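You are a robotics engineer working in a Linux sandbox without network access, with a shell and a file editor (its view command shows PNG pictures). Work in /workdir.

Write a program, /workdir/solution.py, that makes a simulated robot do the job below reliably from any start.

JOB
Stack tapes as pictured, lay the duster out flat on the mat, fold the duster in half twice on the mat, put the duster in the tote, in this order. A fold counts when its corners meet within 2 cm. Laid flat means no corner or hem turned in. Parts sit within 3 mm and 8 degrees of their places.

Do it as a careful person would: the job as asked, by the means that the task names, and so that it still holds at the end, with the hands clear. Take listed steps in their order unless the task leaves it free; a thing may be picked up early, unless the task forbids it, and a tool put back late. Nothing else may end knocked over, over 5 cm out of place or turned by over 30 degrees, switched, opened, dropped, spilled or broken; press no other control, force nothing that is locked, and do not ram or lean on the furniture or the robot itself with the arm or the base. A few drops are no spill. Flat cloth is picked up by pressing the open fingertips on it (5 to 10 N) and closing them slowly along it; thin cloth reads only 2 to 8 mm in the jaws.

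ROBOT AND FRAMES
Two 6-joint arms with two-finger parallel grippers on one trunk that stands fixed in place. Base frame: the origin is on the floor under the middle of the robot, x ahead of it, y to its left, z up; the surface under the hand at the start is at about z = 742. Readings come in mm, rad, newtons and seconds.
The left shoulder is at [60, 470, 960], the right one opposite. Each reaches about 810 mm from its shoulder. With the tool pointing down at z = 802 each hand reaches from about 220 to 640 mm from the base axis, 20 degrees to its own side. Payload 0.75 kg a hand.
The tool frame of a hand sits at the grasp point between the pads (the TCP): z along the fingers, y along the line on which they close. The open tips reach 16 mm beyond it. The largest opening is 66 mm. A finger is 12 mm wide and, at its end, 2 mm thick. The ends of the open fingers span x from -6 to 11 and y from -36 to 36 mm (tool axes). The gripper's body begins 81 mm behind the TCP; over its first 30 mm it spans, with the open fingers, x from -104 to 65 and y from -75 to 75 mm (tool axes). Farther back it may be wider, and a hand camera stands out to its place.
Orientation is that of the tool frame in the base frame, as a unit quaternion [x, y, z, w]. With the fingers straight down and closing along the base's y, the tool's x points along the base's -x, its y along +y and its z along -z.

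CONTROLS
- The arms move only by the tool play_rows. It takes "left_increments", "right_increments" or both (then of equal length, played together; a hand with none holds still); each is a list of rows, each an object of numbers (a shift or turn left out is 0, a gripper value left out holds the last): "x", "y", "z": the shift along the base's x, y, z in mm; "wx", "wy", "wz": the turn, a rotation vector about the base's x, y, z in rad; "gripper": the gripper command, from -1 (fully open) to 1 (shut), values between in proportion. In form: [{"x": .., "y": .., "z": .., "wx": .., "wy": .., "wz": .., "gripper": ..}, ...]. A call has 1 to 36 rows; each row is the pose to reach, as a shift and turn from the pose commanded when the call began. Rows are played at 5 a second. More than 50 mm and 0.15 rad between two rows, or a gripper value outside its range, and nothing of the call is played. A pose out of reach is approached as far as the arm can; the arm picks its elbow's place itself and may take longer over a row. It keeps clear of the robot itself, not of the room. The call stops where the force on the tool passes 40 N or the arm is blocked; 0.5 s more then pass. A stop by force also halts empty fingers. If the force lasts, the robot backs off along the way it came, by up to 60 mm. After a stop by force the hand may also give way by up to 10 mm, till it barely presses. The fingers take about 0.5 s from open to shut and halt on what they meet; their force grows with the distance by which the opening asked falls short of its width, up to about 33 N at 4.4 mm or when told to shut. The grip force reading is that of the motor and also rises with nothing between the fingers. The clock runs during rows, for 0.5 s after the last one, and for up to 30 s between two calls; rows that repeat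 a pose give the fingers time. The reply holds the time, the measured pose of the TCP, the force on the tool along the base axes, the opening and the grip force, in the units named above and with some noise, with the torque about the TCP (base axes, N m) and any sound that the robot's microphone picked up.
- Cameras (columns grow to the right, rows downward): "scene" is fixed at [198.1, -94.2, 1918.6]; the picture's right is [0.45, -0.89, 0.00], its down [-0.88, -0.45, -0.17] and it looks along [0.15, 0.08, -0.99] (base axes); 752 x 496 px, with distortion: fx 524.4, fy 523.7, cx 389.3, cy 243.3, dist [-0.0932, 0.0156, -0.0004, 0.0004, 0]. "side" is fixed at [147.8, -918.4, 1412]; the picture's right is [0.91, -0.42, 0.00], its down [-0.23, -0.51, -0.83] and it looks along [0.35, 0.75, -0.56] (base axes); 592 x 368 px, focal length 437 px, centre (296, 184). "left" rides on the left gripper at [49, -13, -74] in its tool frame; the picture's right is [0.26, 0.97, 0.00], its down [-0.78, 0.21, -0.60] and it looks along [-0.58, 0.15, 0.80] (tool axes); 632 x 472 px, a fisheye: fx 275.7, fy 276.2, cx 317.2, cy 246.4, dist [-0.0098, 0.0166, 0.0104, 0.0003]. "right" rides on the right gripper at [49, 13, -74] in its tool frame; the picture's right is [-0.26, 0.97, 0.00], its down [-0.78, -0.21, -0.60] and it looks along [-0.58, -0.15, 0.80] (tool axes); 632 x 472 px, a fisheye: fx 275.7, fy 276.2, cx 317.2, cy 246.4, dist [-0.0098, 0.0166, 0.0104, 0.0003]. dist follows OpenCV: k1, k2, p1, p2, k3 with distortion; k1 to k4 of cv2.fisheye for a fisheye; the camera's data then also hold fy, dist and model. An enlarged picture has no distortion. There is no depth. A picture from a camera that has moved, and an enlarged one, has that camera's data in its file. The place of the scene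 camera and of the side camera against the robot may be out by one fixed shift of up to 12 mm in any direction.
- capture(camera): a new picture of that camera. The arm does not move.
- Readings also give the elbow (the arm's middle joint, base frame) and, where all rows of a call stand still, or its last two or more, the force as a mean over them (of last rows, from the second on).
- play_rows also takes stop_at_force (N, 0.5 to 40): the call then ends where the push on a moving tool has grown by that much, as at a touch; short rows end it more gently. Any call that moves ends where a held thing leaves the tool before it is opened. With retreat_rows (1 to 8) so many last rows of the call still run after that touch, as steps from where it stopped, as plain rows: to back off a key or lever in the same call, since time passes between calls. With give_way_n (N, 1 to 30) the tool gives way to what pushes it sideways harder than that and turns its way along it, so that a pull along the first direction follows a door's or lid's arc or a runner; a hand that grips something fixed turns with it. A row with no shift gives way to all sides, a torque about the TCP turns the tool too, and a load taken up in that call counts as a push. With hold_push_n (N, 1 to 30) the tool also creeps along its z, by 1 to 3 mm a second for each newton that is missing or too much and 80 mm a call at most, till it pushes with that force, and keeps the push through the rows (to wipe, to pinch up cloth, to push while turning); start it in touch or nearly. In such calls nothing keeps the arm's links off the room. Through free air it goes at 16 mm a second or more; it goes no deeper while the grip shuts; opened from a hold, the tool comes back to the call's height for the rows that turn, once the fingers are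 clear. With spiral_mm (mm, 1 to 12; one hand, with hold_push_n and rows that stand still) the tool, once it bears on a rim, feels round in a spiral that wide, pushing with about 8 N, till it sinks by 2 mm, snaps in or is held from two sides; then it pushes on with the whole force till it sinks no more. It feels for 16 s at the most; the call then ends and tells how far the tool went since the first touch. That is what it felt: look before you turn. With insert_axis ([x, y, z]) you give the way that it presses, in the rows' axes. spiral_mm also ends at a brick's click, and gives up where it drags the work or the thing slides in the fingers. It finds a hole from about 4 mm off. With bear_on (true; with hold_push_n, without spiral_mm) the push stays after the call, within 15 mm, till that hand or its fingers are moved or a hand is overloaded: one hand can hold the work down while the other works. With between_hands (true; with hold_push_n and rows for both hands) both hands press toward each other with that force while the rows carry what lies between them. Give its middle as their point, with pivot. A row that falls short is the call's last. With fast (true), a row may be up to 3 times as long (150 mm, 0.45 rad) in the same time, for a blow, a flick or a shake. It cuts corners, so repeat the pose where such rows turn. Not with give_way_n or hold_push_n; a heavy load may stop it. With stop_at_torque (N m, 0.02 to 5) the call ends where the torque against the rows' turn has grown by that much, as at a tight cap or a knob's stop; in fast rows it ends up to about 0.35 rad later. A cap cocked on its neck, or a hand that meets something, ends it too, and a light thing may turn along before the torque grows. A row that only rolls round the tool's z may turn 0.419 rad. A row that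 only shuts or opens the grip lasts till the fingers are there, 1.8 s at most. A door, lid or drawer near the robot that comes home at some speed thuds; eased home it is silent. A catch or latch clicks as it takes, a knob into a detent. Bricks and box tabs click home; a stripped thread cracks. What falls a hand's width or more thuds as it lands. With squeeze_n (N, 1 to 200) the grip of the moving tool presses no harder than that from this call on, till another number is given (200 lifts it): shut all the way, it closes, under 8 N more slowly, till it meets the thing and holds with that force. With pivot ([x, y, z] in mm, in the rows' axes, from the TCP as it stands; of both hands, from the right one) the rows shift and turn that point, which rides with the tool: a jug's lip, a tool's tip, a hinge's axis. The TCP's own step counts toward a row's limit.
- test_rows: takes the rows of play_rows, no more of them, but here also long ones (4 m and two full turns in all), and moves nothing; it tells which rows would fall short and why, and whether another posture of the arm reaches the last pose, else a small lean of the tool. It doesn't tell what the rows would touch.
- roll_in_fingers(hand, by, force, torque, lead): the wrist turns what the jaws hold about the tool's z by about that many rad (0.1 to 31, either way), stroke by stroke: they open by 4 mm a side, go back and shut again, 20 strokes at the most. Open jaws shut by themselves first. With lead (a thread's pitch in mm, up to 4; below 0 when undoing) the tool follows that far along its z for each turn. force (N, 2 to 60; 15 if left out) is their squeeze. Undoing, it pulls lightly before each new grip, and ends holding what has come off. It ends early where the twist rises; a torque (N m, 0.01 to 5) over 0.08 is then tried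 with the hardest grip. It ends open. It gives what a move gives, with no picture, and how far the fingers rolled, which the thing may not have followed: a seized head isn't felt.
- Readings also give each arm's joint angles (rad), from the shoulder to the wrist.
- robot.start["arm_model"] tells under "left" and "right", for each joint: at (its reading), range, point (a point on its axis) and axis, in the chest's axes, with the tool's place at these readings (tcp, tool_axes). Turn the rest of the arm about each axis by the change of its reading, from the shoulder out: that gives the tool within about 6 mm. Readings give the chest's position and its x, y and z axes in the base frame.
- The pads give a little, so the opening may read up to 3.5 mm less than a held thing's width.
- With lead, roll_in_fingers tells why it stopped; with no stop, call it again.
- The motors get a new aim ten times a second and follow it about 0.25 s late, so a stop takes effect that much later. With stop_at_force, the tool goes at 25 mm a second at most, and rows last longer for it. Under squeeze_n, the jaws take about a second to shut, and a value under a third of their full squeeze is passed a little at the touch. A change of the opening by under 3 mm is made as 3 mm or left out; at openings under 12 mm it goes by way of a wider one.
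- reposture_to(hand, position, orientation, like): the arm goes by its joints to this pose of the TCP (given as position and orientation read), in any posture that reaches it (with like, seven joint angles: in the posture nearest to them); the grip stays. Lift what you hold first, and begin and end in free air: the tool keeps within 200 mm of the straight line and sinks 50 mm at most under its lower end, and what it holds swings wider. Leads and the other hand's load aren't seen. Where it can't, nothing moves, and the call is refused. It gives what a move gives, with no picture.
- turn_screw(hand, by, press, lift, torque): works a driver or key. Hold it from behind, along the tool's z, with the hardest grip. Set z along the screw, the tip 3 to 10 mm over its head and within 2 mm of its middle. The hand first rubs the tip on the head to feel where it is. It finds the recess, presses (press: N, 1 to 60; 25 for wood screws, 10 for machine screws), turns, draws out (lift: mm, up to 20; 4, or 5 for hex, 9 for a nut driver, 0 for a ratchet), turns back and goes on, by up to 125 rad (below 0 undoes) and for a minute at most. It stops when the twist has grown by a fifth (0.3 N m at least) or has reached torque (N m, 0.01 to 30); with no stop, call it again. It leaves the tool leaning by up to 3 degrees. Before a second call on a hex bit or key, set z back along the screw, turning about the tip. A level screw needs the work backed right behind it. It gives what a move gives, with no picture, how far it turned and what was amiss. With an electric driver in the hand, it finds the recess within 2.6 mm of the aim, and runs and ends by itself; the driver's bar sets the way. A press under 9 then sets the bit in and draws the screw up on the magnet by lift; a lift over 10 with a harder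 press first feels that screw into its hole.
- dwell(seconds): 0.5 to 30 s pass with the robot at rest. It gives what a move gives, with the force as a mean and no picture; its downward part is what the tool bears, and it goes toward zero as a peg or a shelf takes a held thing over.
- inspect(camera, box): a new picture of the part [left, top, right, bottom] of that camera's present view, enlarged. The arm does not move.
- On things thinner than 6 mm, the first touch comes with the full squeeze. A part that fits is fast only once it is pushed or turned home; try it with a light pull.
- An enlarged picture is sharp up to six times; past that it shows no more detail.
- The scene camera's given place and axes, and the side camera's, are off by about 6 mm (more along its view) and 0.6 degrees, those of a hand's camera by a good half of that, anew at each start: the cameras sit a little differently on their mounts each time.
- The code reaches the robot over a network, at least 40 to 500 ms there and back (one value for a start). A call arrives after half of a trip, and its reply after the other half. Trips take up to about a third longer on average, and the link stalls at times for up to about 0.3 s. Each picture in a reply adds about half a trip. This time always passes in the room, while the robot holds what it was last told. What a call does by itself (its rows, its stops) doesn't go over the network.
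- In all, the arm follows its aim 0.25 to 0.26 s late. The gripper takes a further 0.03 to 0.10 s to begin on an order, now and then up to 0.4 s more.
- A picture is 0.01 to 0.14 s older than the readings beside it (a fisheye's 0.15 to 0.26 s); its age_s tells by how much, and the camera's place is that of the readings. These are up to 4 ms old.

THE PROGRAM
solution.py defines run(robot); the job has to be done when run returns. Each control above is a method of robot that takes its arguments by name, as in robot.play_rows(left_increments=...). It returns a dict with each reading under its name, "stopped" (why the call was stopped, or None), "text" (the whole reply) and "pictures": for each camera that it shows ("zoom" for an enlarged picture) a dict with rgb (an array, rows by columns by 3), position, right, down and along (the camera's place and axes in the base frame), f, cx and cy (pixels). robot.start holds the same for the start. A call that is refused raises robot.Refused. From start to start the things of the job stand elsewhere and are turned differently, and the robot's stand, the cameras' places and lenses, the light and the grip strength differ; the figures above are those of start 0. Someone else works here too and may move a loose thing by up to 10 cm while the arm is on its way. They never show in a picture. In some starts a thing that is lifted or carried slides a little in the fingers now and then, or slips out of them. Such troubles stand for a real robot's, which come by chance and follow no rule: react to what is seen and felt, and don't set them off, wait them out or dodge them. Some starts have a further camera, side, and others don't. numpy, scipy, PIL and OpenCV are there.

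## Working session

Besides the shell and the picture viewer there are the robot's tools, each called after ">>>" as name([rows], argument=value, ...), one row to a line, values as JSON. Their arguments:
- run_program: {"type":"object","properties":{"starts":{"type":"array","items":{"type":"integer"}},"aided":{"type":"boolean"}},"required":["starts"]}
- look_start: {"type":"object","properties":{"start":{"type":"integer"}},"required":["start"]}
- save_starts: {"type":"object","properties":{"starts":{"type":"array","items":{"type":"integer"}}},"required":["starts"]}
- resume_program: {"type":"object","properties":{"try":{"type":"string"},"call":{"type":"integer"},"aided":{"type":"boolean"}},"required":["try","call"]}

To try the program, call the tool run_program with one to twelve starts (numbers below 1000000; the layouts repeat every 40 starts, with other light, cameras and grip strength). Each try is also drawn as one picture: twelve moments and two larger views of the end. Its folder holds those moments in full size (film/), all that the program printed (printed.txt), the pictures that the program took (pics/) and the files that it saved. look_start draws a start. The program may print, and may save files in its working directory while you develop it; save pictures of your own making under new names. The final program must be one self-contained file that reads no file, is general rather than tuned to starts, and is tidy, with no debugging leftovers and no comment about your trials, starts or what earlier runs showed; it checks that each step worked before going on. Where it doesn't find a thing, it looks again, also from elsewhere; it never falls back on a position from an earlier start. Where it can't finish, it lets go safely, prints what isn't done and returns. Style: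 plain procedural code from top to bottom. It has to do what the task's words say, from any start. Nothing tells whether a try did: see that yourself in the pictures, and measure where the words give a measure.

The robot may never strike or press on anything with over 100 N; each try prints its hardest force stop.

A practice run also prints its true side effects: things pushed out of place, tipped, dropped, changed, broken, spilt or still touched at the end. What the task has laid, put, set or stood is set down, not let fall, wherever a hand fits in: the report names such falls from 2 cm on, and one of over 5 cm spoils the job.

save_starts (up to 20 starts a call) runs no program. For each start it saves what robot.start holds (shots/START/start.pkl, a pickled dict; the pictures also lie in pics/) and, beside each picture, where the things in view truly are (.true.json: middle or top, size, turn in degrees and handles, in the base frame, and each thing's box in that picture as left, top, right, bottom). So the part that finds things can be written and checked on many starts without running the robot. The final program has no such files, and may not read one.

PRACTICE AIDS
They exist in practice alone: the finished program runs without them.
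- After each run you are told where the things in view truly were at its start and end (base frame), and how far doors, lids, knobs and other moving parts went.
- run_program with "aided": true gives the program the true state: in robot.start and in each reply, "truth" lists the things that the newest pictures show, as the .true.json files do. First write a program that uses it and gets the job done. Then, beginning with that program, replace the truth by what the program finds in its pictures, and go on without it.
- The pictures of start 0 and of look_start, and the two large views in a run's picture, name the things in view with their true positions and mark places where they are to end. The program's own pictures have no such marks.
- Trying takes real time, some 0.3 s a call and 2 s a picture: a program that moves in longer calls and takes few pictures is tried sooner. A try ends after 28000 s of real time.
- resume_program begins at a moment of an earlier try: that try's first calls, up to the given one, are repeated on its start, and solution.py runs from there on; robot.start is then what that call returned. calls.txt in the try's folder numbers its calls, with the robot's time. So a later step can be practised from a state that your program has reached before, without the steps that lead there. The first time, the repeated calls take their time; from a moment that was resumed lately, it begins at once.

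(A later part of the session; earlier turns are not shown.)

```bash
cd /workdir && cat src/h_spread.py src/dev.py
```

```text
# ---------------------------------------------------------------- laying the duster flat

def hem_spot(outline, index):
    return spot_at(outline, index, 0.45)


def first_plan(hand, outline, merit, least, spot=hem_spot, top_only=False):
    """The hand's grip at the best point of the outline that it reaches and whose merit passes least, or None."""
    for place in state["missed"]:
        merit = merit - 0.4 * (norm(outline - place) < 35)
    for index in 5 * np.argsort(-merit[::5]):
        if merit[index] < least:
            break
        plan = plan_grip(hand, outline, spot(outline, index), GRIP_SPAN / 2 + (5 if top_only else -GRIP_MARGIN))
        if plan:
            note('choose', hand, 'merit %.2f of %.2f' % (merit[index], merit.max()))  # DEV
            return plan
    return None


def loose_end(hand, outline, hems, top_only=False):
    """A grip on a bare hem beside a corner, or else at the end that sticks out most; or None."""
    square = np.exp(-((angles_along(outline, 16) - 1.65) / 0.4) ** 2)
    corner = square * np.sqrt(np.roll(hems, 20) * np.roll(hems, -20))
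    beside = np.max([np.roll(corner, sense * step) for sense in (-1, 1) for step in range(INSET - 6, INSET + 3)], axis=0)
    out = norm(outline - outline.mean(0))
    return (first_plan(hand, outline, np.sqrt(hems * beside) * (0.5 + out / 400), 0.3, top_only=top_only)
            or first_plan(hand, outline, out / 200 + 0.25 * square, -1, spot_at, top_only))


def fetch(plan):
    """The right hand draws the duster to where the left one reaches it."""
    if not take({"right": plan}):
        return give_up(["right"])
    goal = at((on_mat(nearest() + 55, 0)[0], 90), MAT_Z + 10)
    carry({"right": [tip("right") + 160 * UP, goal + 160 * UP, goal]}, {"right": outward("right", goal)})
    release(["right"])


def trail_left(yaw):
    """The left hand hangs the duster up and trails it down leftward, which lays its lowest part bare."""
    start = at((on_mat(nearest() + 60, 0)[0], max(-140, on_mat(0, -185)[1])), MAT_Z + 420)
    end = at(start[:2] + (0, 550), MAT_Z + 22)
    top = at(tip("left")[:2] + 0.45 * (start - tip("left"))[:2], MAT_Z + 460)
    if not carry({"left": line(tip("left"), top, 4) + line(top, start, 4)}, {"left": yaw}, 35, 5):
        return False
    bend = start + (0, 130, -45)
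    return carry({"left": line(start, bend, 2) + line(bend, end, 6)}, {"left": yaw}, 25, 1)


def open_out(plan):
    """Hold the duster by two hems and trail it down doubled askew, which lays a whole hem bare."""
    if not take({"left": plan}):
        return give_up(["left"])
    yaws = sorted((0.0, -2.7), key=lambda yaw: abs(yaw - hand_yaw("left"))) + [-1.3]
    for yaw, least in zip(yaws, (0.45, 0.35, 0.15)):
        if not trail_left(yaw):
            return give_up(["left"])
        DEV['tag'] = 'T%.1f' % yaw  # DEV
        pic, outline = see_duster(["right"])
        DEV['tag'] = ''  # DEV
        apart = norm(outline - tip("left")[:2])
        note('tail %.0f' % apart.max())  # DEV
        if apart.max() < 0.9 * DUSTER_SIDE:
            break
        merit = hem_likeness(pic, outline) * np.interp(apart, (180, 250, 350, 410), (0, 1, 1, 0.35))
        second = first_plan("right", outline, merit, least)
        if second and take({"right": second}):
            return spread(False, True)
        if second:
            give_up(["right"])
            park(["right"])
    release(["left"])


def pull(hand):
    """The force across the arm's plane, where the joints' friction hardly shows."""
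    force = np.array(state["reading"].get(hand + "_mean force", state["reading"][hand + "_wrist_force"]))
    return -SIDE[hand] * force[:2] @ across(heading(outward(hand, tip(hand))))


def carry_both(stops, span, yaws, step=25.0, rest=0):
    """Take the hands, span apart across the mat, through stops (x and y on the mat, height)."""
    return carry({hand: [at(on_mat(x, y + SIDE[hand] * span / 2), MAT_Z + height) for x, y, height in stops] for hand in HANDS},
                 yaws, step, rest)


def spread(by_hem, away):
    """Lift the duster with both hands, draw it taut and trail it down over the mat, toward the robot or away from it."""
    held = (tip("left") - tip("right"))[:2]
    middle, span = (tip("left") + tip("right"))[:2] / 2, norm(held) - 6
    swing = wrap(state["mat"][1] + np.pi / 2 - bearing(held))
    yaws = {hand: hand_yaw(hand) + swing for hand in HANDS}
    free = DUSTER_SIDE - 20
    side = np.clip(-state["mat"][0][1], -12, 12) if by_hem else max(25, 20 - state["mat"][0][1])
    high = on_mat(-60, side)
    routes = {hand: [at(middle + share ** 2 * (high - middle) + SIDE[hand] * span / 2 * heading(bearing(held) + swing * share ** 2),
                        MAT_Z + (free + 30) * min(1, 1.3 * share)) for share in np.linspace(0.15, 1, 7)] for hand in HANDS}
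    if not carry(routes, yaws, 30, 3):
        return give_up()
    while span < 1.45 * DUSTER_SIDE and pull("left") + pull("right") < 2.5 and holds_cloth(HANDS):
        note('  span', round(span), round(norm(tip('left') - tip('right')), 1), 'pull %.1f %.1f' % (pull('left'), pull('right')), grip_width('left'), grip_width('right'))  # DEV
        span += 9
        carry_both([(-60, side, free + 30)], span, yaws, 30, 2)
    span = norm(tip("left") - tip("right")) - 3
    note('taut', round(span), 'away', away, 'swing %.2f' % swing, 'pull %.1f %.1f' % (pull('left'), pull('right')))  # DEV
    near = nearest() + TAB
    if away:
        end = near + min(DUSTER_SIDE, DUSTER_SIDE ** 2 / (span + INSET)) - 2 * TAB
        approach = [(-222, side, free + 30), (-222, side, end - near - 10)]
        trail = [(-120, side, end - near - 35), (end - 25, side, 32)]
    else:
        end = near
        approach = [(205, side, free + 30), (195, side, free + 8)]
        trail = [(85, side, free - 25), (end + 25, side, 32)]
    if not carry_both(approach, span, yaws, 25, 3):
        return give_up()
    for hand in HANDS:
        trust_reading(hand, 0.5)
    carry_both(trail, span, yaws, 22)
    for hand in HANDS:
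        trust_reading(hand)
    carry_both([(end, side, 14)], span, yaws, 12, 1)
    for hand in HANDS: show(hand, 'down %s' % from_mat(tip(hand)))  # DEV
    release()


def hem_grips(outline, hems):
    """Grips for both hands, far apart on one straight hem, or None."""
    count, options, plans = len(outline), [], {}
    flaws = 1.5 * np.maximum(abs(angles_along(outline, INSET + 6) - np.pi), 0.3) ** 2 - 0.3 * hems
    for place in state["missed"]:
        flaws += 0.25 * (norm(outline - place) < 16)
    for first in range(0, count, 5):
        for last in np.arange(first + 170, first + 280, 5) % count:
            hem = stretch(outline, first, last)
            length, likeness = norm(hem[-1] - hem[0]), stretch(hems, first, last).mean()
            if 0.9 * len(hem) < length < DUSTER_SIDE - 2 * INSET + 6 and likeness > 0.38 and bulge(hem) < 24:
                facing = across(unit(hem[-1] - hem[0]))[0]
                options.append((length / 200 + likeness + 0.15 * facing - flaws[first] - flaws[last], first, last))
    for merit, first, last in sorted(options, reverse=True):
        if merit < 1.4:
            break
        lean = round(parting_lean(norm(outline[first] - outline[last])), 1)
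        for ends in ((first, last), (last, first)):
            if abs(wrap(bearing(outline[ends[0]] - outline[ends[1]]) - np.pi / 2)) < 1.9:
                for hand, index in zip(HANDS, ends):
                    if (hand, index, lean) not in plans:
                        plans[hand, index, lean] = plan_grip(hand, outline, hem_spot(outline, index), least=lean)
                pair = [plans[hand, index, lean] for hand, index in zip(HANDS, ends)]
                if all(pair) and keep_apart(*(tip_pose(at(plan[1], MAT_Z), plan[2]) for plan in pair)):
                    note('hem merit %.2f of %.2f' % (merit, max(options)[0]), 'length %.0f' % norm(outline[first] - outline[last]), 'like %.2f' % stretch(hems, first, last).mean())  # DEV
                    return dict(zip(HANDS, pair))
    note('no hem', max(options, default=None))  # DEV
    return None


def smooth_dent(outline, patted):
    """Pat out the deepest dent of the outline that is not among the places patted twice; tells whether there was one."""
    depths = depths_in(outline, fit_box(outline))
    tried = sum((norm(outline - place) < 22 for place in patted), np.zeros(len(outline)))
    index = np.argmax(depths * (tried < 2))
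    inside, draw, DEV['push'] = DEV['rng'].choice([10, 17]), DEV['rng'].choice([3, 12, 24]), int(DEV['rng'].choice([3, 6]))  # DEV
    plans = {hand: plan_grip(hand, outline, spot_at(outline, index, 0.3), inside) for hand in HANDS}
    plans = sorted(((plan, hand) for hand, plan in plans.items() if plan), key=lambda option: option[0][0])
    if depths[index] < 5.5 or not plans:
        return False
    (_, place, rotation, way), hand = plans[0]
    patted.append(outline[index])
    note('PAT', hand, outline[index].round().tolist(), 'depth %.1f' % depths[index], 'inside', inside, 'draw', draw, 'push', DEV['push'], 'lean %.2f' % norm(tilt_of(rotation)))  # DEV
    pat({hand: (place, rotation)}, {hand: draw * way}, {hand: place - 5 * way})
    DEV['push'] = 3  # DEV
    return True


def lay_flat():
    """Open the duster step by step until it lies flat on the mat; its outline."""
    rounds, spreads, touch_ups, patted = 0, 0, 0, []
    for _ in range(DEV.get('steps', 40)):
        pic, outline = see_duster()
        if lies_flat(outline, 30) and len(patted) < 7 and smooth_dent(outline, patted):
            continue
        if lies_flat(outline, 12 + 3 * touch_ups):
            return outline
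        hems, nearly, patted = hem_likeness(pic, outline), openness(outline) > 0.85, []
        plans = spreads < (5 if nearly else 3) and hem_grips(outline, hems)
        note('ACTION', 'hem' if plans else 'open')  # DEV
        if plans:
            spreads, touch_ups = spreads + 1, touch_ups + nearly
            if take(plans):
                spread(True, (outline.mean(0) - tip("right")[:2]) @ across((tip("left") - tip("right"))[:2]) > 0)
            else:
                give_up()
            continue
        rounds, spreads = rounds + 1, 0
        plan = loose_end("left", outline, hems, rounds % 4 == 0)
        if plan:
            open_out(plan)
        elif loose_end("right", outline, hems):
            fetch(loose_end("right", outline, hems))
        else:
            break
    raise Unfinished("the duster could not be laid flat")


# ---------------------------------------------------------------- DEV ONLY
import time, pickle, sys, traceback, os
np.set_printoptions(suppress=True, linewidth=200, precision=1)
DEV = {'t0': time.time(), 'n': 0, 'truth': {}, 'log': None}
def note(*a):
    if DEV['log'] is None: DEV['log'] = open('notes.txt', 'w')
    print('[%d %.0fs %.0fr]' % (DEV['n'], state['reading'].get('time_s', 0), time.time() - DEV['t0']), *a, file=DEV['log'], flush=True)
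class Spy:
    def __init__(s, r): s.r = r; s.start = r.start; s.Refused = r.Refused
    def __getattr__(s, n):
        f = getattr(s.r, n)
        def g(**k):
            DEV['n'] += 1
            r = f(**k)
            for t in r.get('truth') or []:
                DEV['truth'][t['name'] + ('_box' if t['name'] == 'tote' and 'centre' in t else '')] = t
            if r.get('stopped'): note('stopped:', r['stopped'])
            extra = [l for l in r['text'].split('\n') if not l.startswith(('left_', 'right_', 'chest', 'time_s', 'taken', 'stopped')) and 'times; it' not in l and 'joints allow' not in l and 'stops so far' not in l]
            if extra: note('said:', ' | '.join(extra))
            return r
        return g
def show(hand, tag=''):
    r = state['reading']; p, R = where(hand); a = aimed(hand)
    note(tag, hand, 'tip', tip(hand), 'lag', p - a[0], np.degrees(turn_between(a[1], R)), 'F', r.get(hand + '_mean force', r[hand + '_wrist_force']), 'w', grip_width(hand), 'gf', r[hand + '_grip_force'])
def true_to_world(p):
    m = DEV['truth']['mat']; p = np.array(p, float)
    return at(on_mat(*(p[:2] - m['top'][:2])), p[2])
def true_corners():
    return np.array([true_to_world(p) for p in DEV['truth']['duster']['own_corners']])
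def keep(name, obj):
    pickle.dump(obj, open(name + '.pkl', 'wb'))
def keep_pic(name, pic, **k):
    q = {a: b for a, b in pic.items() if a != 'rgb'}; q['png'] = cv2.imencode('.png', pic['rgb'])[1]
    keep('%03d_%s' % (DEV['n'], name), dict(pic=q, truth=dict(DEV['truth']), mat=state.get('mat'), **k))
def keep_state(name='state'):
    st = {k: v for k, v in state.items() if k not in ('robot', 'reading', 'views', 'fingers')}
    st['views'] = {h: [{a: b for a, b in p.items() if a != 'rgb'} for p in state['views'][h]] for h in HANDS}
    st['fingers'] = {h: ({a: b for a, b in p.items() if a != 'rgb'}, e) for h, (p, e) in state['fingers'].items()}
    keep('%03d_%s' % (DEV['n'], name), (st, DEV['truth'], DEV['n']))
def load_state(robot, path):
    st, tr, n = pickle.load(open(path, 'rb')); state['missed'] = []; state['cut'] = {}; state.update(st); state['robot'] = robot; state['reading'] = robot.start; DEV['truth'] = tr; DEV['n'] = n
def cal_report():
    note('mat', state['mat'][0], np.degrees(state['mat'][1]), 'true', DEV['truth'].get('mat', {}).get('top'), 'scene', state['scene_pose'][0] - given_pose(state['scene'])[0], np.degrees(turn_between(given_pose(state['scene'])[1], state['scene_pose'][1])))
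    for h in HANDS:
        e = state['errors'][h]
        ms = [edge_misfit(p, p['edge'], hand_camera_pose(p, e)) for p in state['views'][h]]
        p, ed = state['fingers'][h]
        note(h, np.degrees(e[:9]), e[9:15], np.degrees(e[15:]), [(len(m), round(float(np.median(abs(m))), 2)) for m in ms], 'fing %.2f' % np.median(abs(edge_misfit(p, ed, mounted(camera_in_tool(p), e)))))


def guarded(f):
    def g(robot):
        try: f(Spy(robot))
        except Exception as e:
            note(traceback.format_exc()); print('EXC', repr(e), traceback.extract_tb(e.__traceback__)[-1][1:3])
    return g
def log_cloth(pic, outline):
    if 'duster' in DEV['truth']:
        keep_pic('cloth', pic, outline=outline, corners=true_corners(), tag=DEV.get('tag'))
        note('cloth open %.2f' % openness(outline), DEV['truth']['duster']['lies_open'], np.c_[from_mat(true_corners()), true_corners()[:, 2]].round().astype(int).tolist())
    else:
        keep_pic('cloth', pic, outline=outline, tag=DEV.get('tag')); note('cloth open %.2f' % openness(outline))
    keep_state()
def log_pinch(hand, grip):
    note('pinch', hand, from_mat(grip[0]), 'off', tip(hand) - at(grip[0], MAT_Z), 'lean %.2f' % norm(tilt_of(where(hand)[1])), 'w', grip_width(hand))
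def snap(hand, tag, box=(200, 70, 460, 270)):
    keep_pic('p_' + tag, dict(state['robot'].inspect(camera=hand, box=list(box))['pictures']['zoom']))
def named_corners(o):
    c = fit_box(o); m = from_mat(c) - from_mat(c).mean(0)
    return {k: c[np.argmax(m @ v)] for k, v in dict(nl=(-1, 1), nr=(-1, -1), fl=(1, 1), fr=(1, -1)).items()}
def probe(poses):
    args = {}
    for h, pose in poses.items():
        pose = as_read(h, pose); place, rot = state['aim'][h]
        args[h + '_increments'] = [dict(zip(("x", "y", "z", "wx", "wy", "wz"), np.r_[pose[0] - place, turn_between(rot, pose[1])].tolist()))]
    return state['robot'].r.test_rows(**args)['text'][:230].replace('\n', ' | ')
def short_end(o):
    c = fit_box(o); sides = [(c[k], c[k - 1]) for k in range(4) if norm(c[k] - c[k - 1]) < 230]
    a, b = min(sides, key=lambda s: s[0][0] + s[1][0])
    return dict(left=a, right=b) if a[1] > b[1] else dict(left=b, right=a)
def variant():
    p = '/workdir/tmp/variant'; k = int(open(p).read()); open(p, 'w').write(str(k + 1)); return k
def tc(tag=''):
    look('scene'); c = true_corners()
    note(tag, np.c_[from_mat(c), c[:, 2]].round().astype(int).tolist(), 'spread %.0f' % norm(c[:, None] - c[None]).max())
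def zoom_corners(tag):
    c = true_corners()
    done = []
    for p in c:
        if all(norm(p - q) > 60 for q in done):
            done.append(p); keep_pic('p_' + tag, look_closely(at(p, MAT_Z), 55), corners=c)
def pairs():
    c = true_corners(); m = np.c_[from_mat(c), c[:, 2]]
    k = min(([(0, 1), (3, 2)], [(0, 3), (1, 2)]), key=lambda ps: sum(norm(c[a] - c[b]) for a, b in ps))
    note('PAIRS', [((m[a] - m[b]).round().tolist(), round(float(norm(c[a] - c[b])))) for a, b in k], c[:, 2].tolist())
```

```bash
cd /workdir && cat src/i_fold.py
```

```text
# ---------------------------------------------------------------- folding

def corner_in(pic, guess, out, side, z=MAT_Z + 3):
    """Where a picture shows the corner expected at guess, with edges facing out and side, and how much its tip is cut off; or None."""
    outline = cloth_outline(pic, guess - 15 * (out + side), 70, z, 1000)
    if outline is None:
        return None
    local = (outline - guess) @ np.array([out, side]).T
    inside = local[local.sum(1).argmax()] - local
    edges = [local[(abs(inside[:, 1 - i] - 14) < 7) & (inside[:, i] < 25), i] for i in (0, 1)]
    if min(map(len, edges)) == 0:
        return None
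    around = local[norm(inside) < 50]
    return guess + edges[0].max() * out + edges[1].max() * side, (around.max(0).sum() - around.sum(1).max()) / np.sqrt(2)


def hem_yaw(ends):
    """The bearing across a hem with these ends (hand: place), the left hand's end being on the left."""
    return bearing(ends["left"] - ends["right"]) - np.pi / 2


def see_corners(guesses, sense, tolerance):
    """Each hand looks at its corner of a hem that faces along its yaw (sense 1) or against it; the corners, or None."""
    way, corners = heading(hem_yaw(guesses)), {}
    for hand in HANDS:
        pic = look(hand)
        found = corner_in(pic, guesses[hand], sense * way, SIDE[hand] * across(way))
        if tolerance > 30: keep_pic('p_' + hand, pic, guess=guesses[hand], way=way)  # DEV
        note('corner', hand, found and ((found[0] - guesses[hand]) @ np.array([way, across(way)]).T, from_mat(found[0]), round(float(found[1]), 1)))  # DEV
        if found is None or norm(found[0] - guesses[hand]) > tolerance:
            return None
        corners[hand], state["cut"][hand] = found
    return corners


def hem_rotation(hand, yaw):
    """The hand's rotation on a hem: closing across it, and leaning along it so that the wrists keep apart."""
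    return tool(yaw - SIDE[hand] * np.pi / 2, state["hem"]["lean"][hand])


def hem_points(corners, ahead):
    """Where the hands hold a hem with these corners, moved ahead along its yaw."""
    way = heading(hem_yaw(corners))
    return {hand: corners[hand] + ahead * way - SIDE[hand] * state["hem"]["inset"][hand] * across(way) for hand in HANDS}


def hem_at(middle, yaw):
    """The corners of the held hem when it has this middle and yaw."""
    return {hand: middle + SIDE[hand] * state["hem"]["length"] / 2 * across(heading(yaw)) for hand in HANDS}


def held_hem():
    """The middle of the held hem and the bearing across it."""
    tips, insets = {hand: tip(hand)[:2] for hand in HANDS}, state["hem"]["inset"]
    yaw = hem_yaw(tips)
    return (tips["left"] + tips["right"] + (insets["left"] - insets["right"]) * across(heading(yaw))) / 2, yaw


def carry_hem(stops, step=18.0, rest=0):
    """Take the held hem through stops (corners, ahead, height); tells whether both hands still have it."""
    move({hand: [leaning(hand, at(hem_points(corners, ahead)[hand], MAT_Z + height), hem_rotation(hand, hem_yaw(corners)))
                 for corners, ahead, height in stops] for hand in HANDS}, step, rest)
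    return holds_cloth(HANDS)


def take_hem(corners, insets, leans, sweep=None):
    """Pick up the hem between these corners (hand: xy) with both hands, by a pinch or by a sweep that wide; tells whether they have it."""
    state["hem"] = dict(inset=insets, lean=leans, length=norm(corners["left"] - corners["right"]) - 4)
    span = sweep or GRIP_SPAN

    def grips():
        return {hand: (xy, hem_rotation(hand, hem_yaw(corners))) for hand, xy in hem_points(corners, span / 2 - GRIP_MARGIN).items()}

    corners = hover(grips(), span) and see_corners(corners, -1, 18)
    if not corners or not touch_down(grips()):
        return False
    corners = see_corners(corners, -1, 9) or corners
    way = heading(hem_yaw(corners))
    state["hem"]["inset"] = {hand: SIDE[hand] * (corners[hand] - tip(hand)[:2]) @ across(way) for hand in HANDS}
    state["hem"]["depth"] = (tip("left")[:2] - corners["left"]) @ way + span / 2
    note('hold', round(float(state['hem']['depth']), 1), {h: round(float(state['hem']['inset'][h]), 1) for h in HANDS})  # DEV
    return sweep_up({hand: way for hand in HANDS}, sweep) if sweep else pinch_up(HANDS)


def see_target(guesses, sense, tab):
    """Hold the hem back from the one with corners near guesses, on which it is to lie, and look at these corners."""
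    held = carry_hem([(guesses, -(tab + 75) * sense, 78)], rest=2)
    keep_state('mid'); tc('mid')  # DEV
    return held and see_corners(guesses, sense, 70)


def lay_on(corners, sense, tab, left_share):
    """Bring the held hem down, tab short of the one with these corners, along its yaw (sense 1) or against it.

    left_share is the weight of the left corner against the right one in lining the hems up."""
    yaw = hem_yaw(corners)
    middle = corners["right"] + left_share * (corners["left"] - corners["right"])
    corners = hem_at(middle + (0.5 - left_share) * state["hem"]["length"] * across(heading(yaw)), yaw)
    for distance, height in ((tab + 28, 42), (tab + 11, 25), (tab, 15)):
        for hand in HANDS:
            trust_reading(hand)
        carry_hem([(corners, -distance * sense, height)], 12, 1)
    for hand in HANDS: note('low', hand, from_mat(tip(hand)), (tip(hand) - at(hem_points(corners, -tab * sense)[hand], MAT_Z + 15)) @ turn(hem_yaw(corners) * UP), grip_width(hand))  # DEV
    keep_state('low')  # DEV
    return holds_cloth(HANDS)


def near_end(outline):
    """The two corners (hand: xy) of the outline's side that faces the robot."""
    corners = fit_box(outline)
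    right, left = sorted(corners[np.argsort(from_mat(corners)[:, 0])[:2]], key=lambda corner: corner[1])
    return dict(left=left, right=right)


def fold_once(outline):
    """Hang the flat duster up by its near hem, turn it and lay it down doubled over, the crease toward the tote.

    Returns the corners of the lower half."""
    if not take_hem(near_end(outline), dict(left=INSET + 2, right=INSET + 2), dict(left=0.0, right=0.0)):
        return give_up()
    free, half, yaw = DUSTER_SIDE - 22, DUSTER_SIDE / 2, state["mat"][1] - np.pi / 2
    goal = on_mat(nearest() + half - 20, min(MAT_HALF[1] - 45, 130 - state["mat"][0][1]))
    run_up = np.clip(235 - goal[1], 40, 100)
    guesses = hem_at(goal, yaw)
    for _ in range(3):
        start, start_yaw = held_hem()
        rise = [(hem_at(start + share ** 2 * (goal - start), start_yaw + share ** 2 * (yaw - start_yaw)), -run_up * share ** 2,
                 (free + 22) * min(1, 0.15 + 1.15 * share)) for share in np.linspace(0.15, 1, 7)]
        if not carry_hem(rise, 30, 5):
            return give_up()
        for hand in HANDS:
            trust_reading(hand, 0.5)
        carry_hem([(guesses, 12 - run_up, free + 8), (guesses, 60, free - 28), (guesses, 95, free - 45), (guesses, half + 5, free - half)])
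        for hand in HANDS:
            trust_reading(hand, 0.5)
        corners = see_target(guesses, -1, TAB)
        if corners and max(state["cut"].values()) < 14 and norm(corners["left"] - corners["right"]) > DUSTER_SIDE - 24:
            break
        note('RELAND')  # DEV
    if not corners or not lay_on(corners, -1, TAB, 0.5):
        return give_up()
    release()
    return corners


def line_up(below, bearings, hem, z):
    """Draw the top layer's corners onto those below (hand: xy); the outline, and how far each stays off or None."""
    for attempt in range(3):
        outline = see_duster()[1]
        tops = {hand: top_corner(outline, bearings[hand], hem, z) for hand in below}
        if any(top is None for top in tops.values()):
            return outline, None
        misses = {hand: tops[hand] - below[hand] for hand in below}
        note('MISSES', misses); pairs() if len(below) > 1 else 0  # DEV
        if attempt == 2 or max(map(norm, misses.values())) < 6 and attempt:
            return outline, misses
        inward = {hand: -heading(bearings[hand]) for hand in below}
        grips = {hand: (tops[hand] + 22 * inward[hand], leaning(hand, at(tops[hand], MAT_Z), state["rotations"][hand])[1]) for hand in below}
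        pat(grips, {hand: 4 * inward[hand] for hand in below}, {hand: below[hand] + 22 * inward[hand] for hand in below})


def layer_left_behind(way):
    """Whether the left hand's camera shows cloth on the mat behind the edge that it holds, which is moving along way."""
    pic = look("left")
    colours, _ = plan_view(pic, tip("left")[:2] - 50 * way, 12, MAT_Z + 2, 1.0)
    keep_pic('p_behind', pic, tip=tip('left'), way=way); note('behind %.2f' % (yellowness(colours) > 0.3).mean())  # DEV
    return (yellowness(colours) > 0.3).mean() > 0.3


def fold_again(outline):
    """Draw the oblong nearer by its near end, then turn that end over onto the other; the open corner below."""
    if not take_hem(near_end(outline), dict(left=INSET - 2, right=8), dict(left=0.48, right=0.56), DEV.get('sweep', 46)):
        return give_up()
    keep_state('held'); tc('held')  # DEV
    start, yaw = held_hem()
    carry_hem([(hem_at(start, yaw), 45, 50)], rest=1)  # DEV
    layer_left_behind(heading(yaw))  # DEV
    far = start + (max(on_mat(-10, 0)[0], BODY_FRONT_X + 280) - start[0]) / np.cos(yaw) * heading(yaw)
    guesses = hem_at(far, yaw)
    if not carry_hem([(guesses, ((start - far) @ heading(yaw) - 190) / 2, 115), (guesses, -190, 170)], rest=1):
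        return give_up()
    for hand in HANDS:
        trust_reading(hand, 0.5)
    carry_hem([(guesses, -165, 145)])
    tab = state["hem"]["depth"] + 16
    corners = see_target(guesses, 1, tab - 12)
    if not corners or not lay_on(corners, 1, tab, 1.0):
        return give_up()
    way = heading(held_hem()[1])
    play({hand: [aimed(hand)] * 3 for hand in HANDS}, {hand: [14, 20, 24] for hand in HANDS})
    move({hand: [shifted(hand, 0, 60)] for hand in HANDS}, 15)
    tc('released'); snap('left', 'a')  # DEV
    aside = dict(left=14 * across(way), right=0 * way)
    move({hand: [shifted(hand, aside[hand] - back * way, height) for back, height in ((45, 60), (45, 17), (14, 15))] for hand in HANDS},
         12, 1, {hand: 0 for hand in HANDS})
    play({hand: [aimed(hand)] * 5 for hand in HANDS}, hold_push_n=4, insert_axis=[0, 0, -1])
    scissor({hand: way for hand in HANDS}, line((0, 0, 0.04), (0, 64, 0.04), 5))
    move({hand: [shifted(hand, 0, 60)] for hand in HANDS}, 15)
    tc('ironed'); snap('left', 'b')  # DEV
    release()
    return corners["left"]


def is_folded(outline, length):
    """Whether the outline is a neat oblong of this length and half the duster's width."""
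    corners = fit_box(outline)
    gaps, stray = box_misfit(outline, corners)
    excess = np.sort(sides_of(corners)) - np.repeat([DUSTER_SIDE / 2, length], 2)
    note('folded? open %.3f' % openness(outline), 'sides', sides_of(corners), 'gaps', gaps, 'stray %.1f' % stray, 'at', from_mat(corners).round().tolist())  # DEV
    return -20 < excess.min() and excess.max() < 20 and stray < 20


# ---------------------------------------------------------------- into the tote

def put_in_tote(outline):
    """Sweep up the folded duster's closed edge and draw it low over the rim into the tote."""
    corners, span = fit_box(outline), DEV.get('tote_span', 60)
    near, far = sorted(corners[np.argsort(from_mat(corners)[:, 1])[:2]], key=lambda corner: corner[0])
    way = across(unit(far - near))
    plan = plan_grip("right", outline, ((near + far) / 2 + 10 * way, bearing(way), 0.15), span / 2 - GRIP_MARGIN)
    if not plan or not take({"right": plan}, span):
        return give_up(["right"])
    keep_state('held'); tc('held'); snap('right', 'tote', (150, 60, 480, 320))  # DEV
    yaws = {"right": hand_yaw("right") + wrap(state["tote"][1] + np.pi / 2 - bearing(way))}
    route = [at(plan[1] - 50 * way, MAT_Z + 75), at(tote_point(45, TOTE_HALF[1] + 70), MAT_Z + 100), at(tote_point(45, 60), MAT_Z + 100)]
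    if not carry({"right": route}, yaws, 20, 1):
        return give_up(["right"])
    tc('rim')  # DEV
    for stops in (((14, 75), (-13, 50), (-33, 28)), ((-45, 12),)):
        trust_reading("right")
        carry({"right": [at(tote_point(45, y), TOTE_FLOOR_Z + height) for y, height in stops]}, yaws, 12, 1)
    held = holds_cloth(["right"])
    release(["right"])
    return held


def take_from_tote(outline):
    """Lift the duster out of the tote and put it back on the mat."""
    place = tote_point(45, 0)
    inside = outline[(abs((outline - place) @ np.array([heading(state["tote"][1]), across(heading(state["tote"][1]))]).T) < 110).all(1)]
    if len(inside) > 100:
        place = inside.mean(0)
        if take({"right": (0, place, reaching("right", at(place, MAT_Z - 12))[1], heading(0))}):
            goal = at(on_mat(nearest() + 70, 0), MAT_Z + 12)
            carry({"right": [tip("right") + 260 * UP, goal + 270 * UP, goal]}, {"right": outward("right", goal)})
        give_up(["right"])
```

>>> run_program(starts=[0,1,2,3,4,5,6,7,9,10,12,17], aided=true)

```text
start 0: the program ran to its end; ended at 2499 s after 1243 calls; force stops 0; side effects: none; picture: runs/067_start0/film.png
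truly, at the start (base frame, mm): black tape roll middle [372.0, 129.0, 749.0], turned 34.0 degrees; red tape roll middle [277.0, 145.0, 749.0], turned 92.0 degrees; green tape roll middle [330.0, 399.0, 749.0], turned 91.0 degrees; yellow tape roll middle [356.0, 279.0, 749.0], turned -162.0 degrees; duster middle [538.0, 201.0, 758.0], its own corners [[592.0, 240.0, 741.0], [631.0, 174.0, 754.0], [463.0, 193.0, 741.0], [465.0, 296.0, 741.0]], 26% lying open; mat top [418.0, -118.0, 742.0], turned -90.0 degrees; tote top [463.0, -453.0, 744.0], turned -90.0 degrees
truly, at the end (base frame, mm): black tape roll middle [302.0, -454.0, 753.0], turned -43.0 degrees; red tape roll middle [304.0, -453.0, 772.0], turned 24.0 degrees; green tape roll middle [303.0, -454.0, 791.0], turned -19.0 degrees; yellow tape roll middle [302.0, -454.0, 810.0], turned 106.0 degrees; duster middle [452.0, -70.0, 744.0], its own corners [[594.0, -236.0, 749.0], [617.0, 71.0, 756.0], [314.0, 88.0, 760.0], [288.0, -212.0, 748.0]], 96% lying open; mat top [418.0, -118.0, 742.0], turned -90.0 degrees; tote top [463.0, -453.0, 744.0], turned -90.0 degrees; tote leaflet middle [774.0, -32.0, 873.0], turned -94.0 degrees; tote middle [418.0, -453.0, 782.0], turned -90.0 degrees; wire hank middle [295.0, -931.0, 753.0], turned 90.0 degrees
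EXC Unfinished('the duster could not be laid flat') (1602, 'lay_flat')

start 1: the program ran to its end; ended at 1852 s after 1019 calls; force stops 0; side effects: none; picture: runs/067_start1/film.png
truly, at the start (base frame, mm): black tape roll middle [525.0, 412.0, 749.0], turned 58.0 degrees; red tape roll middle [343.0, 210.0, 749.0], turned 155.0 degrees; green tape roll middle [319.0, 369.0, 749.0], turned -18.0 degrees; yellow tape roll middle [419.0, 346.0, 749.0], turned -157.0 degrees; duster middle [616.0, 268.0, 756.0], its own corners [[679.0, 279.0, 741.0], [691.0, 197.0, 753.0], [553.0, 296.0, 741.0], [586.0, 368.0, 741.0]], 26% lying open; mat top [468.0, -68.0, 742.0], turned -90.0 degrees; tote top [513.0, -403.0, 744.0], turned -90.0 degrees; tote middle [468.0, -403.0, 782.0], turned -90.0 degrees
truly, at the end (base frame, mm): black tape roll middle [352.0, -403.0, 753.0], turned -42.0 degrees; red tape roll middle [351.0, -404.0, 772.0], turned 92.0 degrees; green tape roll middle [353.0, -402.0, 791.0], turned -102.0 degrees; yellow tape roll middle [353.0, -403.0, 810.0], turned 116.0 degrees; duster middle [514.0, -411.0, 751.0], its own corners [[599.0, -345.0, 754.0], [588.0, -342.0, 751.0], [578.0, -343.0, 756.0], [590.0, -346.0, 754.0]], 24% lying open; mat top [468.0, -68.0, 742.0], turned -90.0 degrees; tote top [513.0, -403.0, 744.0], turned -90.0 degrees; tote middle [468.0, -403.0, 782.0], turned -90.0 degrees; wire hank middle [345.0, -881.0, 753.0], turned 90.0 degrees; wire hank middle [433.0, -924.0, 753.0], turned 90.0 degrees

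start 2: the program ran to its end; ended at 2125 s after 1037 calls; force stops 0; side effects: none; picture: runs/067_start2/film.png
truly, at the start (base frame, mm): black tape roll middle [446.0, 163.0, 749.0], turned -5.0 degrees; red tape roll middle [398.0, 360.0, 749.0], turned 92.0 degrees; green tape roll middle [351.0, 205.0, 749.0], turned -76.0 degrees; yellow tape roll middle [299.0, 311.0, 749.0], turned -169.0 degrees; duster middle [623.0, 318.0, 759.0], its own corners [[687.0, 338.0, 741.0], [683.0, 247.0, 748.0], [525.0, 345.0, 743.0], [560.0, 402.0, 744.0]], 22% lying open; mat top [468.0, -68.0, 742.0], turned -90.0 degrees; tote top [513.0, -403.0, 744.0], turned -90.0 degrees
truly, at the end (base frame, mm): black tape roll middle [352.0, -404.0, 753.0], turned -71.0 degrees; red tape roll middle [353.0, -403.0, 772.0], turned 4.0 degrees; green tape roll middle [353.0, -403.0, 791.0], turned -140.0 degrees; yellow tape roll middle [352.0, -403.0, 810.0], turned 120.0 degrees; duster middle [461.0, -76.0, 745.0], its own corners [[617.0, -233.0, 750.0], [581.0, 42.0, 756.0], [311.0, 81.0, 753.0], [322.0, -190.0, 749.0]], 94% lying open; mat top [468.0, -68.0, 742.0], turned -90.0 degrees; tote top [513.0, -403.0, 744.0], turned -90.0 degrees; tote leaflet middle [797.0, -116.0, 873.0], turned -80.0 degrees; tote middle [468.0, -403.0, 782.0], turned -90.0 degrees; wire hank middle [345.0, -881.0, 753.0], turned 90.0 degrees; wire hank middle [433.0, -924.0, 753.0], turned 90.0 degrees
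EXC Unfinished('the duster could not be laid flat') (1602, 'lay_flat')

start 3: the program ran to its end; ended at 1435 s after 819 calls; force stops 0; side effects: none; picture: runs/067_start3/film.png
truly, at the start (base frame, mm): black tape roll middle [424.0, 278.0, 749.0], turned 124.0 degrees; red tape roll middle [339.0, 471.0, 749.0], turned -166.0 degrees; green tape roll middle [475.0, 504.0, 749.0], turned 110.0 degrees; yellow tape roll middle [316.0, 306.0, 749.0], turned 169.0 degrees; duster middle [578.0, 340.0, 758.0], its own corners [[629.0, 381.0, 741.0], [667.0, 300.0, 755.0], [513.0, 340.0, 741.0], [504.0, 439.0, 741.0]], 25% lying open; mat top [468.0, 32.0, 742.0], turned -90.0 degrees; tote top [513.0, -303.0, 744.0], turned -90.0 degrees; tote middle [468.0, -303.0, 782.0], turned -90.0 degrees
truly, at the end (base frame, mm): black tape roll middle [351.0, -304.0, 753.0], turned 63.0 degrees; red tape roll middle [353.0, -302.0, 772.0], turned 105.0 degrees; green tape roll middle [353.0, -303.0, 791.0], turned 16.0 degrees; yellow tape roll middle [352.0, -304.0, 810.0], turned 111.0 degrees; duster middle [505.0, -299.0, 750.0], its own corners [[582.0, -228.0, 759.0], [565.0, -211.0, 745.0], [571.0, -226.0, 746.0], [587.0, -232.0, 749.0]], 26% lying open; mat top [468.0, 32.0, 742.0], turned -90.0 degrees; tote top [513.0, -303.0, 744.0], turned -90.0 degrees; wire hank middle [345.0, -781.0, 753.0], turned 90.0 degrees; wire hank middle [433.0, -824.0, 753.0], turned 90.0 degrees; wire hank middle [331.0, -868.0, 753.0], turned 90.0 degrees; tote middle [468.0, -303.0, 782.0], turned -90.0 degrees; wire hank middle [438.0, -923.0, 753.0], turned 90.0 degrees

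start 4: the program ran to its end; ended at 1662 s after 750 calls; force stops 0; side effects: none; picture: runs/067_start4/film.png
truly, at the start (base frame, mm): black tape roll middle [325.0, 465.0, 749.0], turned 93.0 degrees; red tape roll middle [407.0, 250.0, 749.0], turned -122.0 degrees; green tape roll middle [400.0, 371.0, 749.0], turned 99.0 degrees; yellow tape roll middle [307.0, 199.0, 751.0], turned -35.0 degrees; duster middle [594.0, 307.0, 758.0], its own corners [[643.0, 342.0, 741.0], [678.0, 278.0, 762.0], [496.0, 234.0, 741.0], [503.0, 389.0, 741.0]], 26% lying open; mat top [468.0, -18.0, 742.0], turned -90.0 degrees; tote top [513.0, -353.0, 744.0], turned -90.0 degrees; tote middle [468.0, -353.0, 782.0], turned -90.0 degrees
truly, at the end (base frame, mm): black tape roll middle [352.0, -354.0, 753.0], turned -3.0 degrees; red tape roll middle [353.0, -352.0, 772.0], turned 177.0 degrees; green tape roll middle [353.0, -352.0, 791.0], turned 18.0 degrees; yellow tape roll middle [352.0, -354.0, 810.0], turned -84.0 degrees; duster middle [475.0, 4.0, 744.0], its own corners [[319.0, 154.0, 743.0], [326.0, -135.0, 754.0], [630.0, -146.0, 755.0], [605.0, 138.0, 743.0]], 97% lying open; mat top [468.0, -18.0, 742.0], turned -90.0 degrees; tote top [513.0, -353.0, 744.0], turned -90.0 degrees; tote middle [468.0, -353.0, 782.0], turned -90.0 degrees
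EXC Unfinished('the duster could not be laid flat') (1602, 'lay_flat')

start 5: the program ran to its end; ended at 2417 s after 1331 calls; force stops 0; side effects: none; picture: runs/067_start5/film.png
truly, at the start (base frame, mm): black tape roll middle [407.0, 257.0, 749.0], turned 99.0 degrees; red tape roll middle [361.0, 141.0, 751.0], turned -82.0 degrees; green tape roll middle [315.0, 262.0, 749.0], turned -79.0 degrees; yellow tape roll middle [422.0, 347.0, 749.0], turned 127.0 degrees; duster middle [575.0, 336.0, 757.0], its own corners [[634.0, 350.0, 741.0], [635.0, 268.0, 762.0], [492.0, 344.0, 742.0], [531.0, 434.0, 741.0]], 26% lying open; mat top [468.0, -68.0, 742.0], turned -90.0 degrees; tote top [513.0, -403.0, 744.0], turned -90.0 degrees
truly, at the end (base frame, mm): black tape roll middle [352.0, -403.0, 753.0], turned 27.0 degrees; red tape roll middle [353.0, -403.0, 772.0], turned -141.0 degrees; green tape roll middle [352.0, -404.0, 791.0], turned -152.0 degrees; yellow tape roll middle [353.0, -403.0, 810.0], turned 126.0 degrees; duster middle [460.0, -40.0, 744.0], its own corners [[614.0, 113.0, 754.0], [325.0, 108.0, 743.0], [302.0, -199.0, 747.0], [594.0, -169.0, 755.0]], 94% lying open; mat top [468.0, -68.0, 742.0], turned -90.0 degrees; tote top [513.0, -403.0, 744.0], turned -90.0 degrees; tote leaflet middle [763.0, -217.0, 873.0], turned -96.0 degrees; tote middle [468.0, -403.0, 782.0], turned -90.0 degrees
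EXC Unfinished('the duster could not be laid flat') (1602, 'lay_flat')

start 6: the program ran to its end; ended at 2377 s after 1325 calls; force stops 2, the hardest at 61 N; side effects: none; picture: runs/067_start6/film.png
truly, at the start (base frame, mm): black tape roll middle [409.0, 356.0, 749.0], turned 82.0 degrees; red tape roll middle [339.0, 245.0, 751.0], turned 151.0 degrees; green tape roll middle [347.0, 522.0, 749.0], turned -6.0 degrees; yellow tape roll middle [300.0, 395.0, 749.0], turned 81.0 degrees; duster middle [617.0, 348.0, 757.0], its own corners [[662.0, 391.0, 741.0], [704.0, 312.0, 755.0], [519.0, 322.0, 741.0], [591.0, 463.0, 741.0]], 26% lying open; mat top [468.0, 32.0, 742.0], turned -90.0 degrees; tote top [513.0, -303.0, 744.0], turned -90.0 degrees; tote middle [468.0, -303.0, 782.0], turned -90.0 degrees
truly, at the end (base frame, mm): black tape roll middle [352.0, -302.0, 753.0], turned 14.0 degrees; red tape roll middle [353.0, -304.0, 772.0], turned 104.0 degrees; green tape roll middle [354.0, -303.0, 791.0], turned -105.0 degrees; yellow tape roll middle [352.0, -304.0, 810.0], turned 10.0 degrees; duster middle [506.0, -307.0, 751.0], its own corners [[587.0, -239.0, 754.0], [577.0, -227.0, 745.0], [565.0, -233.0, 751.0], [566.0, -231.0, 767.0]], 25% lying open; mat top [468.0, 32.0, 742.0], turned -90.0 degrees; tote top [513.0, -303.0, 744.0], turned -90.0 degrees; wire hank middle [345.0, -781.0, 753.0], turned 90.0 degrees; wire hank middle [331.0, -868.0, 753.0], turned 90.0 degrees; tote middle [468.0, -303.0, 782.0], turned -90.0 degrees; wire hank middle [438.0, -923.0, 753.0], turned 90.0 degrees; wire hank middle [336.0, -960.0, 753.0], turned 90.0 degrees

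start 7: the program ran to its end; ended at 1460 s after 873 calls; force stops 0; side effects: none; picture: runs/067_start7/film.png
truly, at the start (base frame, mm): black tape roll middle [424.0, 220.0, 749.0], turned -175.0 degrees; red tape roll middle [304.0, 242.0, 749.0], turned -93.0 degrees; green tape roll middle [349.0, 482.0, 749.0], turned -36.0 degrees; yellow tape roll middle [389.0, 306.0, 749.0], turned 105.0 degrees; duster middle [586.0, 324.0, 757.0], its own corners [[641.0, 347.0, 741.0], [661.0, 268.0, 751.0], [502.0, 335.0, 741.0], [563.0, 446.0, 741.0]], 27% lying open; mat top [468.0, -18.0, 742.0], turned -90.0 degrees; tote top [513.0, -353.0, 744.0], turned -90.0 degrees; tote middle [468.0, -353.0, 782.0], turned -90.0 degrees
truly, at the end (base frame, mm): black tape roll middle [352.0, -353.0, 753.0], turned 124.0 degrees; red tape roll middle [352.0, -353.0, 772.0], turned -147.0 degrees; green tape roll middle [353.0, -353.0, 791.0], turned -140.0 degrees; yellow tape roll middle [353.0, -353.0, 810.0], turned 35.0 degrees; duster middle [511.0, -358.0, 751.0], its own corners [[579.0, -280.0, 753.0], [588.0, -295.0, 760.0], [587.0, -286.0, 758.0], [574.0, -273.0, 751.0]], 25% lying open; mat top [468.0, -18.0, 742.0], turned -90.0 degrees; tote top [513.0, -353.0, 744.0], turned -90.0 degrees; wire hank middle [345.0, -831.0, 753.0], turned 90.0 degrees; tote middle [468.0, -353.0, 782.0], turned -90.0 degrees; wire hank middle [331.0, -918.0, 753.0], turned 90.0 degrees

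start 9: the program ran to its end; ended at 2095 s after 1143 calls; force stops 0; side effects: none; picture: runs/067_start9/film.png
truly, at the start (base frame, mm): black tape roll middle [408.0, 308.0, 749.0], turned 62.0 degrees; red tape roll middle [290.0, 178.0, 749.0], turned -19.0 degrees; green tape roll middle [427.0, 151.0, 750.0], turned -67.0 degrees; yellow tape roll middle [416.0, 431.0, 749.0], turned -74.0 degrees; duster middle [558.0, 332.0, 758.0], its own corners [[614.0, 348.0, 741.0], [622.0, 265.0, 758.0], [460.0, 333.0, 741.0], [478.0, 420.0, 741.0]], 26% lying open; mat top [468.0, -68.0, 742.0], turned -90.0 degrees; tote top [513.0, -403.0, 744.0], turned -90.0 degrees; tote middle [468.0, -403.0, 782.0], turned -90.0 degrees
truly, at the end (base frame, mm): black tape roll middle [352.0, -404.0, 753.0], turned -19.0 degrees; red tape roll middle [353.0, -404.0, 772.0], turned -73.0 degrees; green tape roll middle [353.0, -403.0, 791.0], turned -130.0 degrees; yellow tape roll middle [353.0, -403.0, 810.0], turned -175.0 degrees; duster middle [459.0, -58.0, 744.0], its own corners [[607.0, 98.0, 754.0], [321.0, 70.0, 756.0], [311.0, -218.0, 744.0], [613.0, -210.0, 743.0]], 96% lying open; mat top [468.0, -68.0, 742.0], turned -90.0 degrees; tote top [513.0, -403.0, 744.0], turned -90.0 degrees; tote middle [468.0, -403.0, 782.0], turned -90.0 degrees
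EXC Unfinished('the duster could not be laid flat') (1602, 'lay_flat')

start 10: the program ran to its end; ended at 1776 s after 998 calls; force stops 0; side effects: none; picture: runs/067_start10/film.png
truly, at the start (base frame, mm): black tape roll middle [398.0, 278.0, 749.0], turned 87.0 degrees; red tape roll middle [309.0, 293.0, 749.0], turned -79.0 degrees; green tape roll middle [431.0, 434.0, 749.0], turned -51.0 degrees; yellow tape roll middle [304.0, 426.0, 749.0], turned 30.0 degrees; duster middle [642.0, 344.0, 761.0], its own corners [[677.0, 403.0, 741.0], [728.0, 325.0, 747.0], [552.0, 318.0, 741.0], [603.0, 365.0, 741.0]], 20% lying open; mat top [468.0, -18.0, 742.0], turned -90.0 degrees; tote top [513.0, -353.0, 744.0], turned -90.0 degrees; tote middle [468.0, -353.0, 782.0], turned -90.0 degrees
truly, at the end (base frame, mm): black tape roll middle [352.0, -354.0, 753.0], turned 32.0 degrees; red tape roll middle [353.0, -352.0, 772.0], turned -140.0 degrees; green tape roll middle [354.0, -353.0, 791.0], turned -141.0 degrees; yellow tape roll middle [354.0, -353.0, 810.0], turned -51.0 degrees; duster middle [506.0, -361.0, 752.0], its own corners [[580.0, -285.0, 750.0], [568.0, -290.0, 752.0], [560.0, -270.0, 751.0], [574.0, -286.0, 754.0]], 24% lying open; mat top [468.0, -18.0, 742.0], turned -90.0 degrees; tote top [513.0, -353.0, 744.0], turned -90.0 degrees; wire hank middle [345.0, -831.0, 753.0], turned 90.0 degrees; tote middle [468.0, -353.0, 782.0], turned -90.0 degrees; wire hank middle [433.0, -874.0, 753.0], turned 90.0 degrees; wire hank middle [331.0, -918.0, 753.0], turned 90.0 degrees

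start 12: the program ran to its end; ended at 1171 s after 555 calls; force stops 0; side effects: none; picture: runs/067_start12/film.png
truly, at the start (base frame, mm): black tape roll middle [418.0, 158.0, 749.0], turned -95.0 degrees; red tape roll middle [323.0, 193.0, 749.0], turned -99.0 degrees; green tape roll middle [319.0, 372.0, 749.0], turned 30.0 degrees; yellow tape roll middle [323.0, 277.0, 749.0], turned 84.0 degrees; duster middle [598.0, 289.0, 758.0], its own corners [[658.0, 317.0, 741.0], [683.0, 238.0, 753.0], [511.0, 287.0, 744.0], [510.0, 387.0, 741.0]], 28% lying open; mat top [468.0, -68.0, 742.0], turned -90.0 degrees; tote top [513.0, -403.0, 744.0], turned -90.0 degrees
truly, at the end (base frame, mm): black tape roll middle [352.0, -404.0, 753.0], turned -159.0 degrees; red tape roll middle [351.0, -403.0, 772.0], turned -157.0 degrees; green tape roll middle [351.0, -403.0, 791.0], turned -55.0 degrees; yellow tape roll middle [353.0, -403.0, 810.0], turned 10.0 degrees; duster middle [477.0, -61.0, 749.0], its own corners [[593.0, -218.0, 748.0], [602.0, 58.0, 743.0], [417.0, 69.0, 743.0], [352.0, -184.0, 743.0]], 74% lying open; mat top [468.0, -68.0, 742.0], turned -90.0 degrees; tote top [513.0, -403.0, 744.0], turned -90.0 degrees; tote middle [468.0, -403.0, 782.0], turned -90.0 degrees; tote leaflet middle [829.0, -16.0, 873.0], turned -77.0 degrees; wire hank middle [345.0, -881.0, 753.0], turned 90.0 degrees
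EXC Unfinished('the duster could not be laid flat') (1602, 'lay_flat')

start 17: the program ran to its end; ended at 1991 s after 1011 calls; force stops 0; side effects: none; picture: runs/067_start17/film.png
truly, at the start (base frame, mm): black tape roll middle [471.0, 353.0, 749.0], turned 94.0 degrees; red tape roll middle [318.0, 240.0, 751.0], turned -121.0 degrees; green tape roll middle [433.0, 460.0, 749.0], turned 2.0 degrees; yellow tape roll middle [361.0, 374.0, 749.0], turned 111.0 degrees; duster middle [675.0, 379.0, 758.0], its own corners [[727.0, 413.0, 741.0], [758.0, 337.0, 754.0], [592.0, 381.0, 741.0], [600.0, 481.0, 741.0]], 25% lying open; mat top [518.0, 82.0, 742.0], turned -90.0 degrees; tote top [563.0, -253.0, 744.0], turned -90.0 degrees; tote middle [518.0, -253.0, 782.0], turned -90.0 degrees
truly, at the end (base frame, mm): black tape roll middle [401.0, -253.0, 753.0], turned 45.0 degrees; red tape roll middle [402.0, -253.0, 772.0], turned -159.0 degrees; green tape roll middle [402.0, -253.0, 791.0], turned -73.0 degrees; yellow tape roll middle [402.0, -253.0, 810.0], turned 52.0 degrees; duster middle [460.0, 132.0, 749.0], its own corners [[538.0, 174.0, 743.0], [533.0, 178.0, 760.0], [490.0, 219.0, 775.0], [489.0, 185.0, 753.0]], 25% lying open; mat top [518.0, 82.0, 742.0], turned -90.0 degrees; tote top [562.0, -253.0, 744.0], turned -90.0 degrees; wire hank middle [395.0, -731.0, 753.0], turned 90.0 degrees; wire hank middle [382.0, -818.0, 753.0], turned 90.0 degrees; wire hank middle [483.0, -774.0, 753.0], turned 90.0 degrees; wire hank middle [488.0, -873.0, 753.0], turned 90.0 degrees; wire hank middle [386.0, -910.0, 753.0], turned 90.0 degrees
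```

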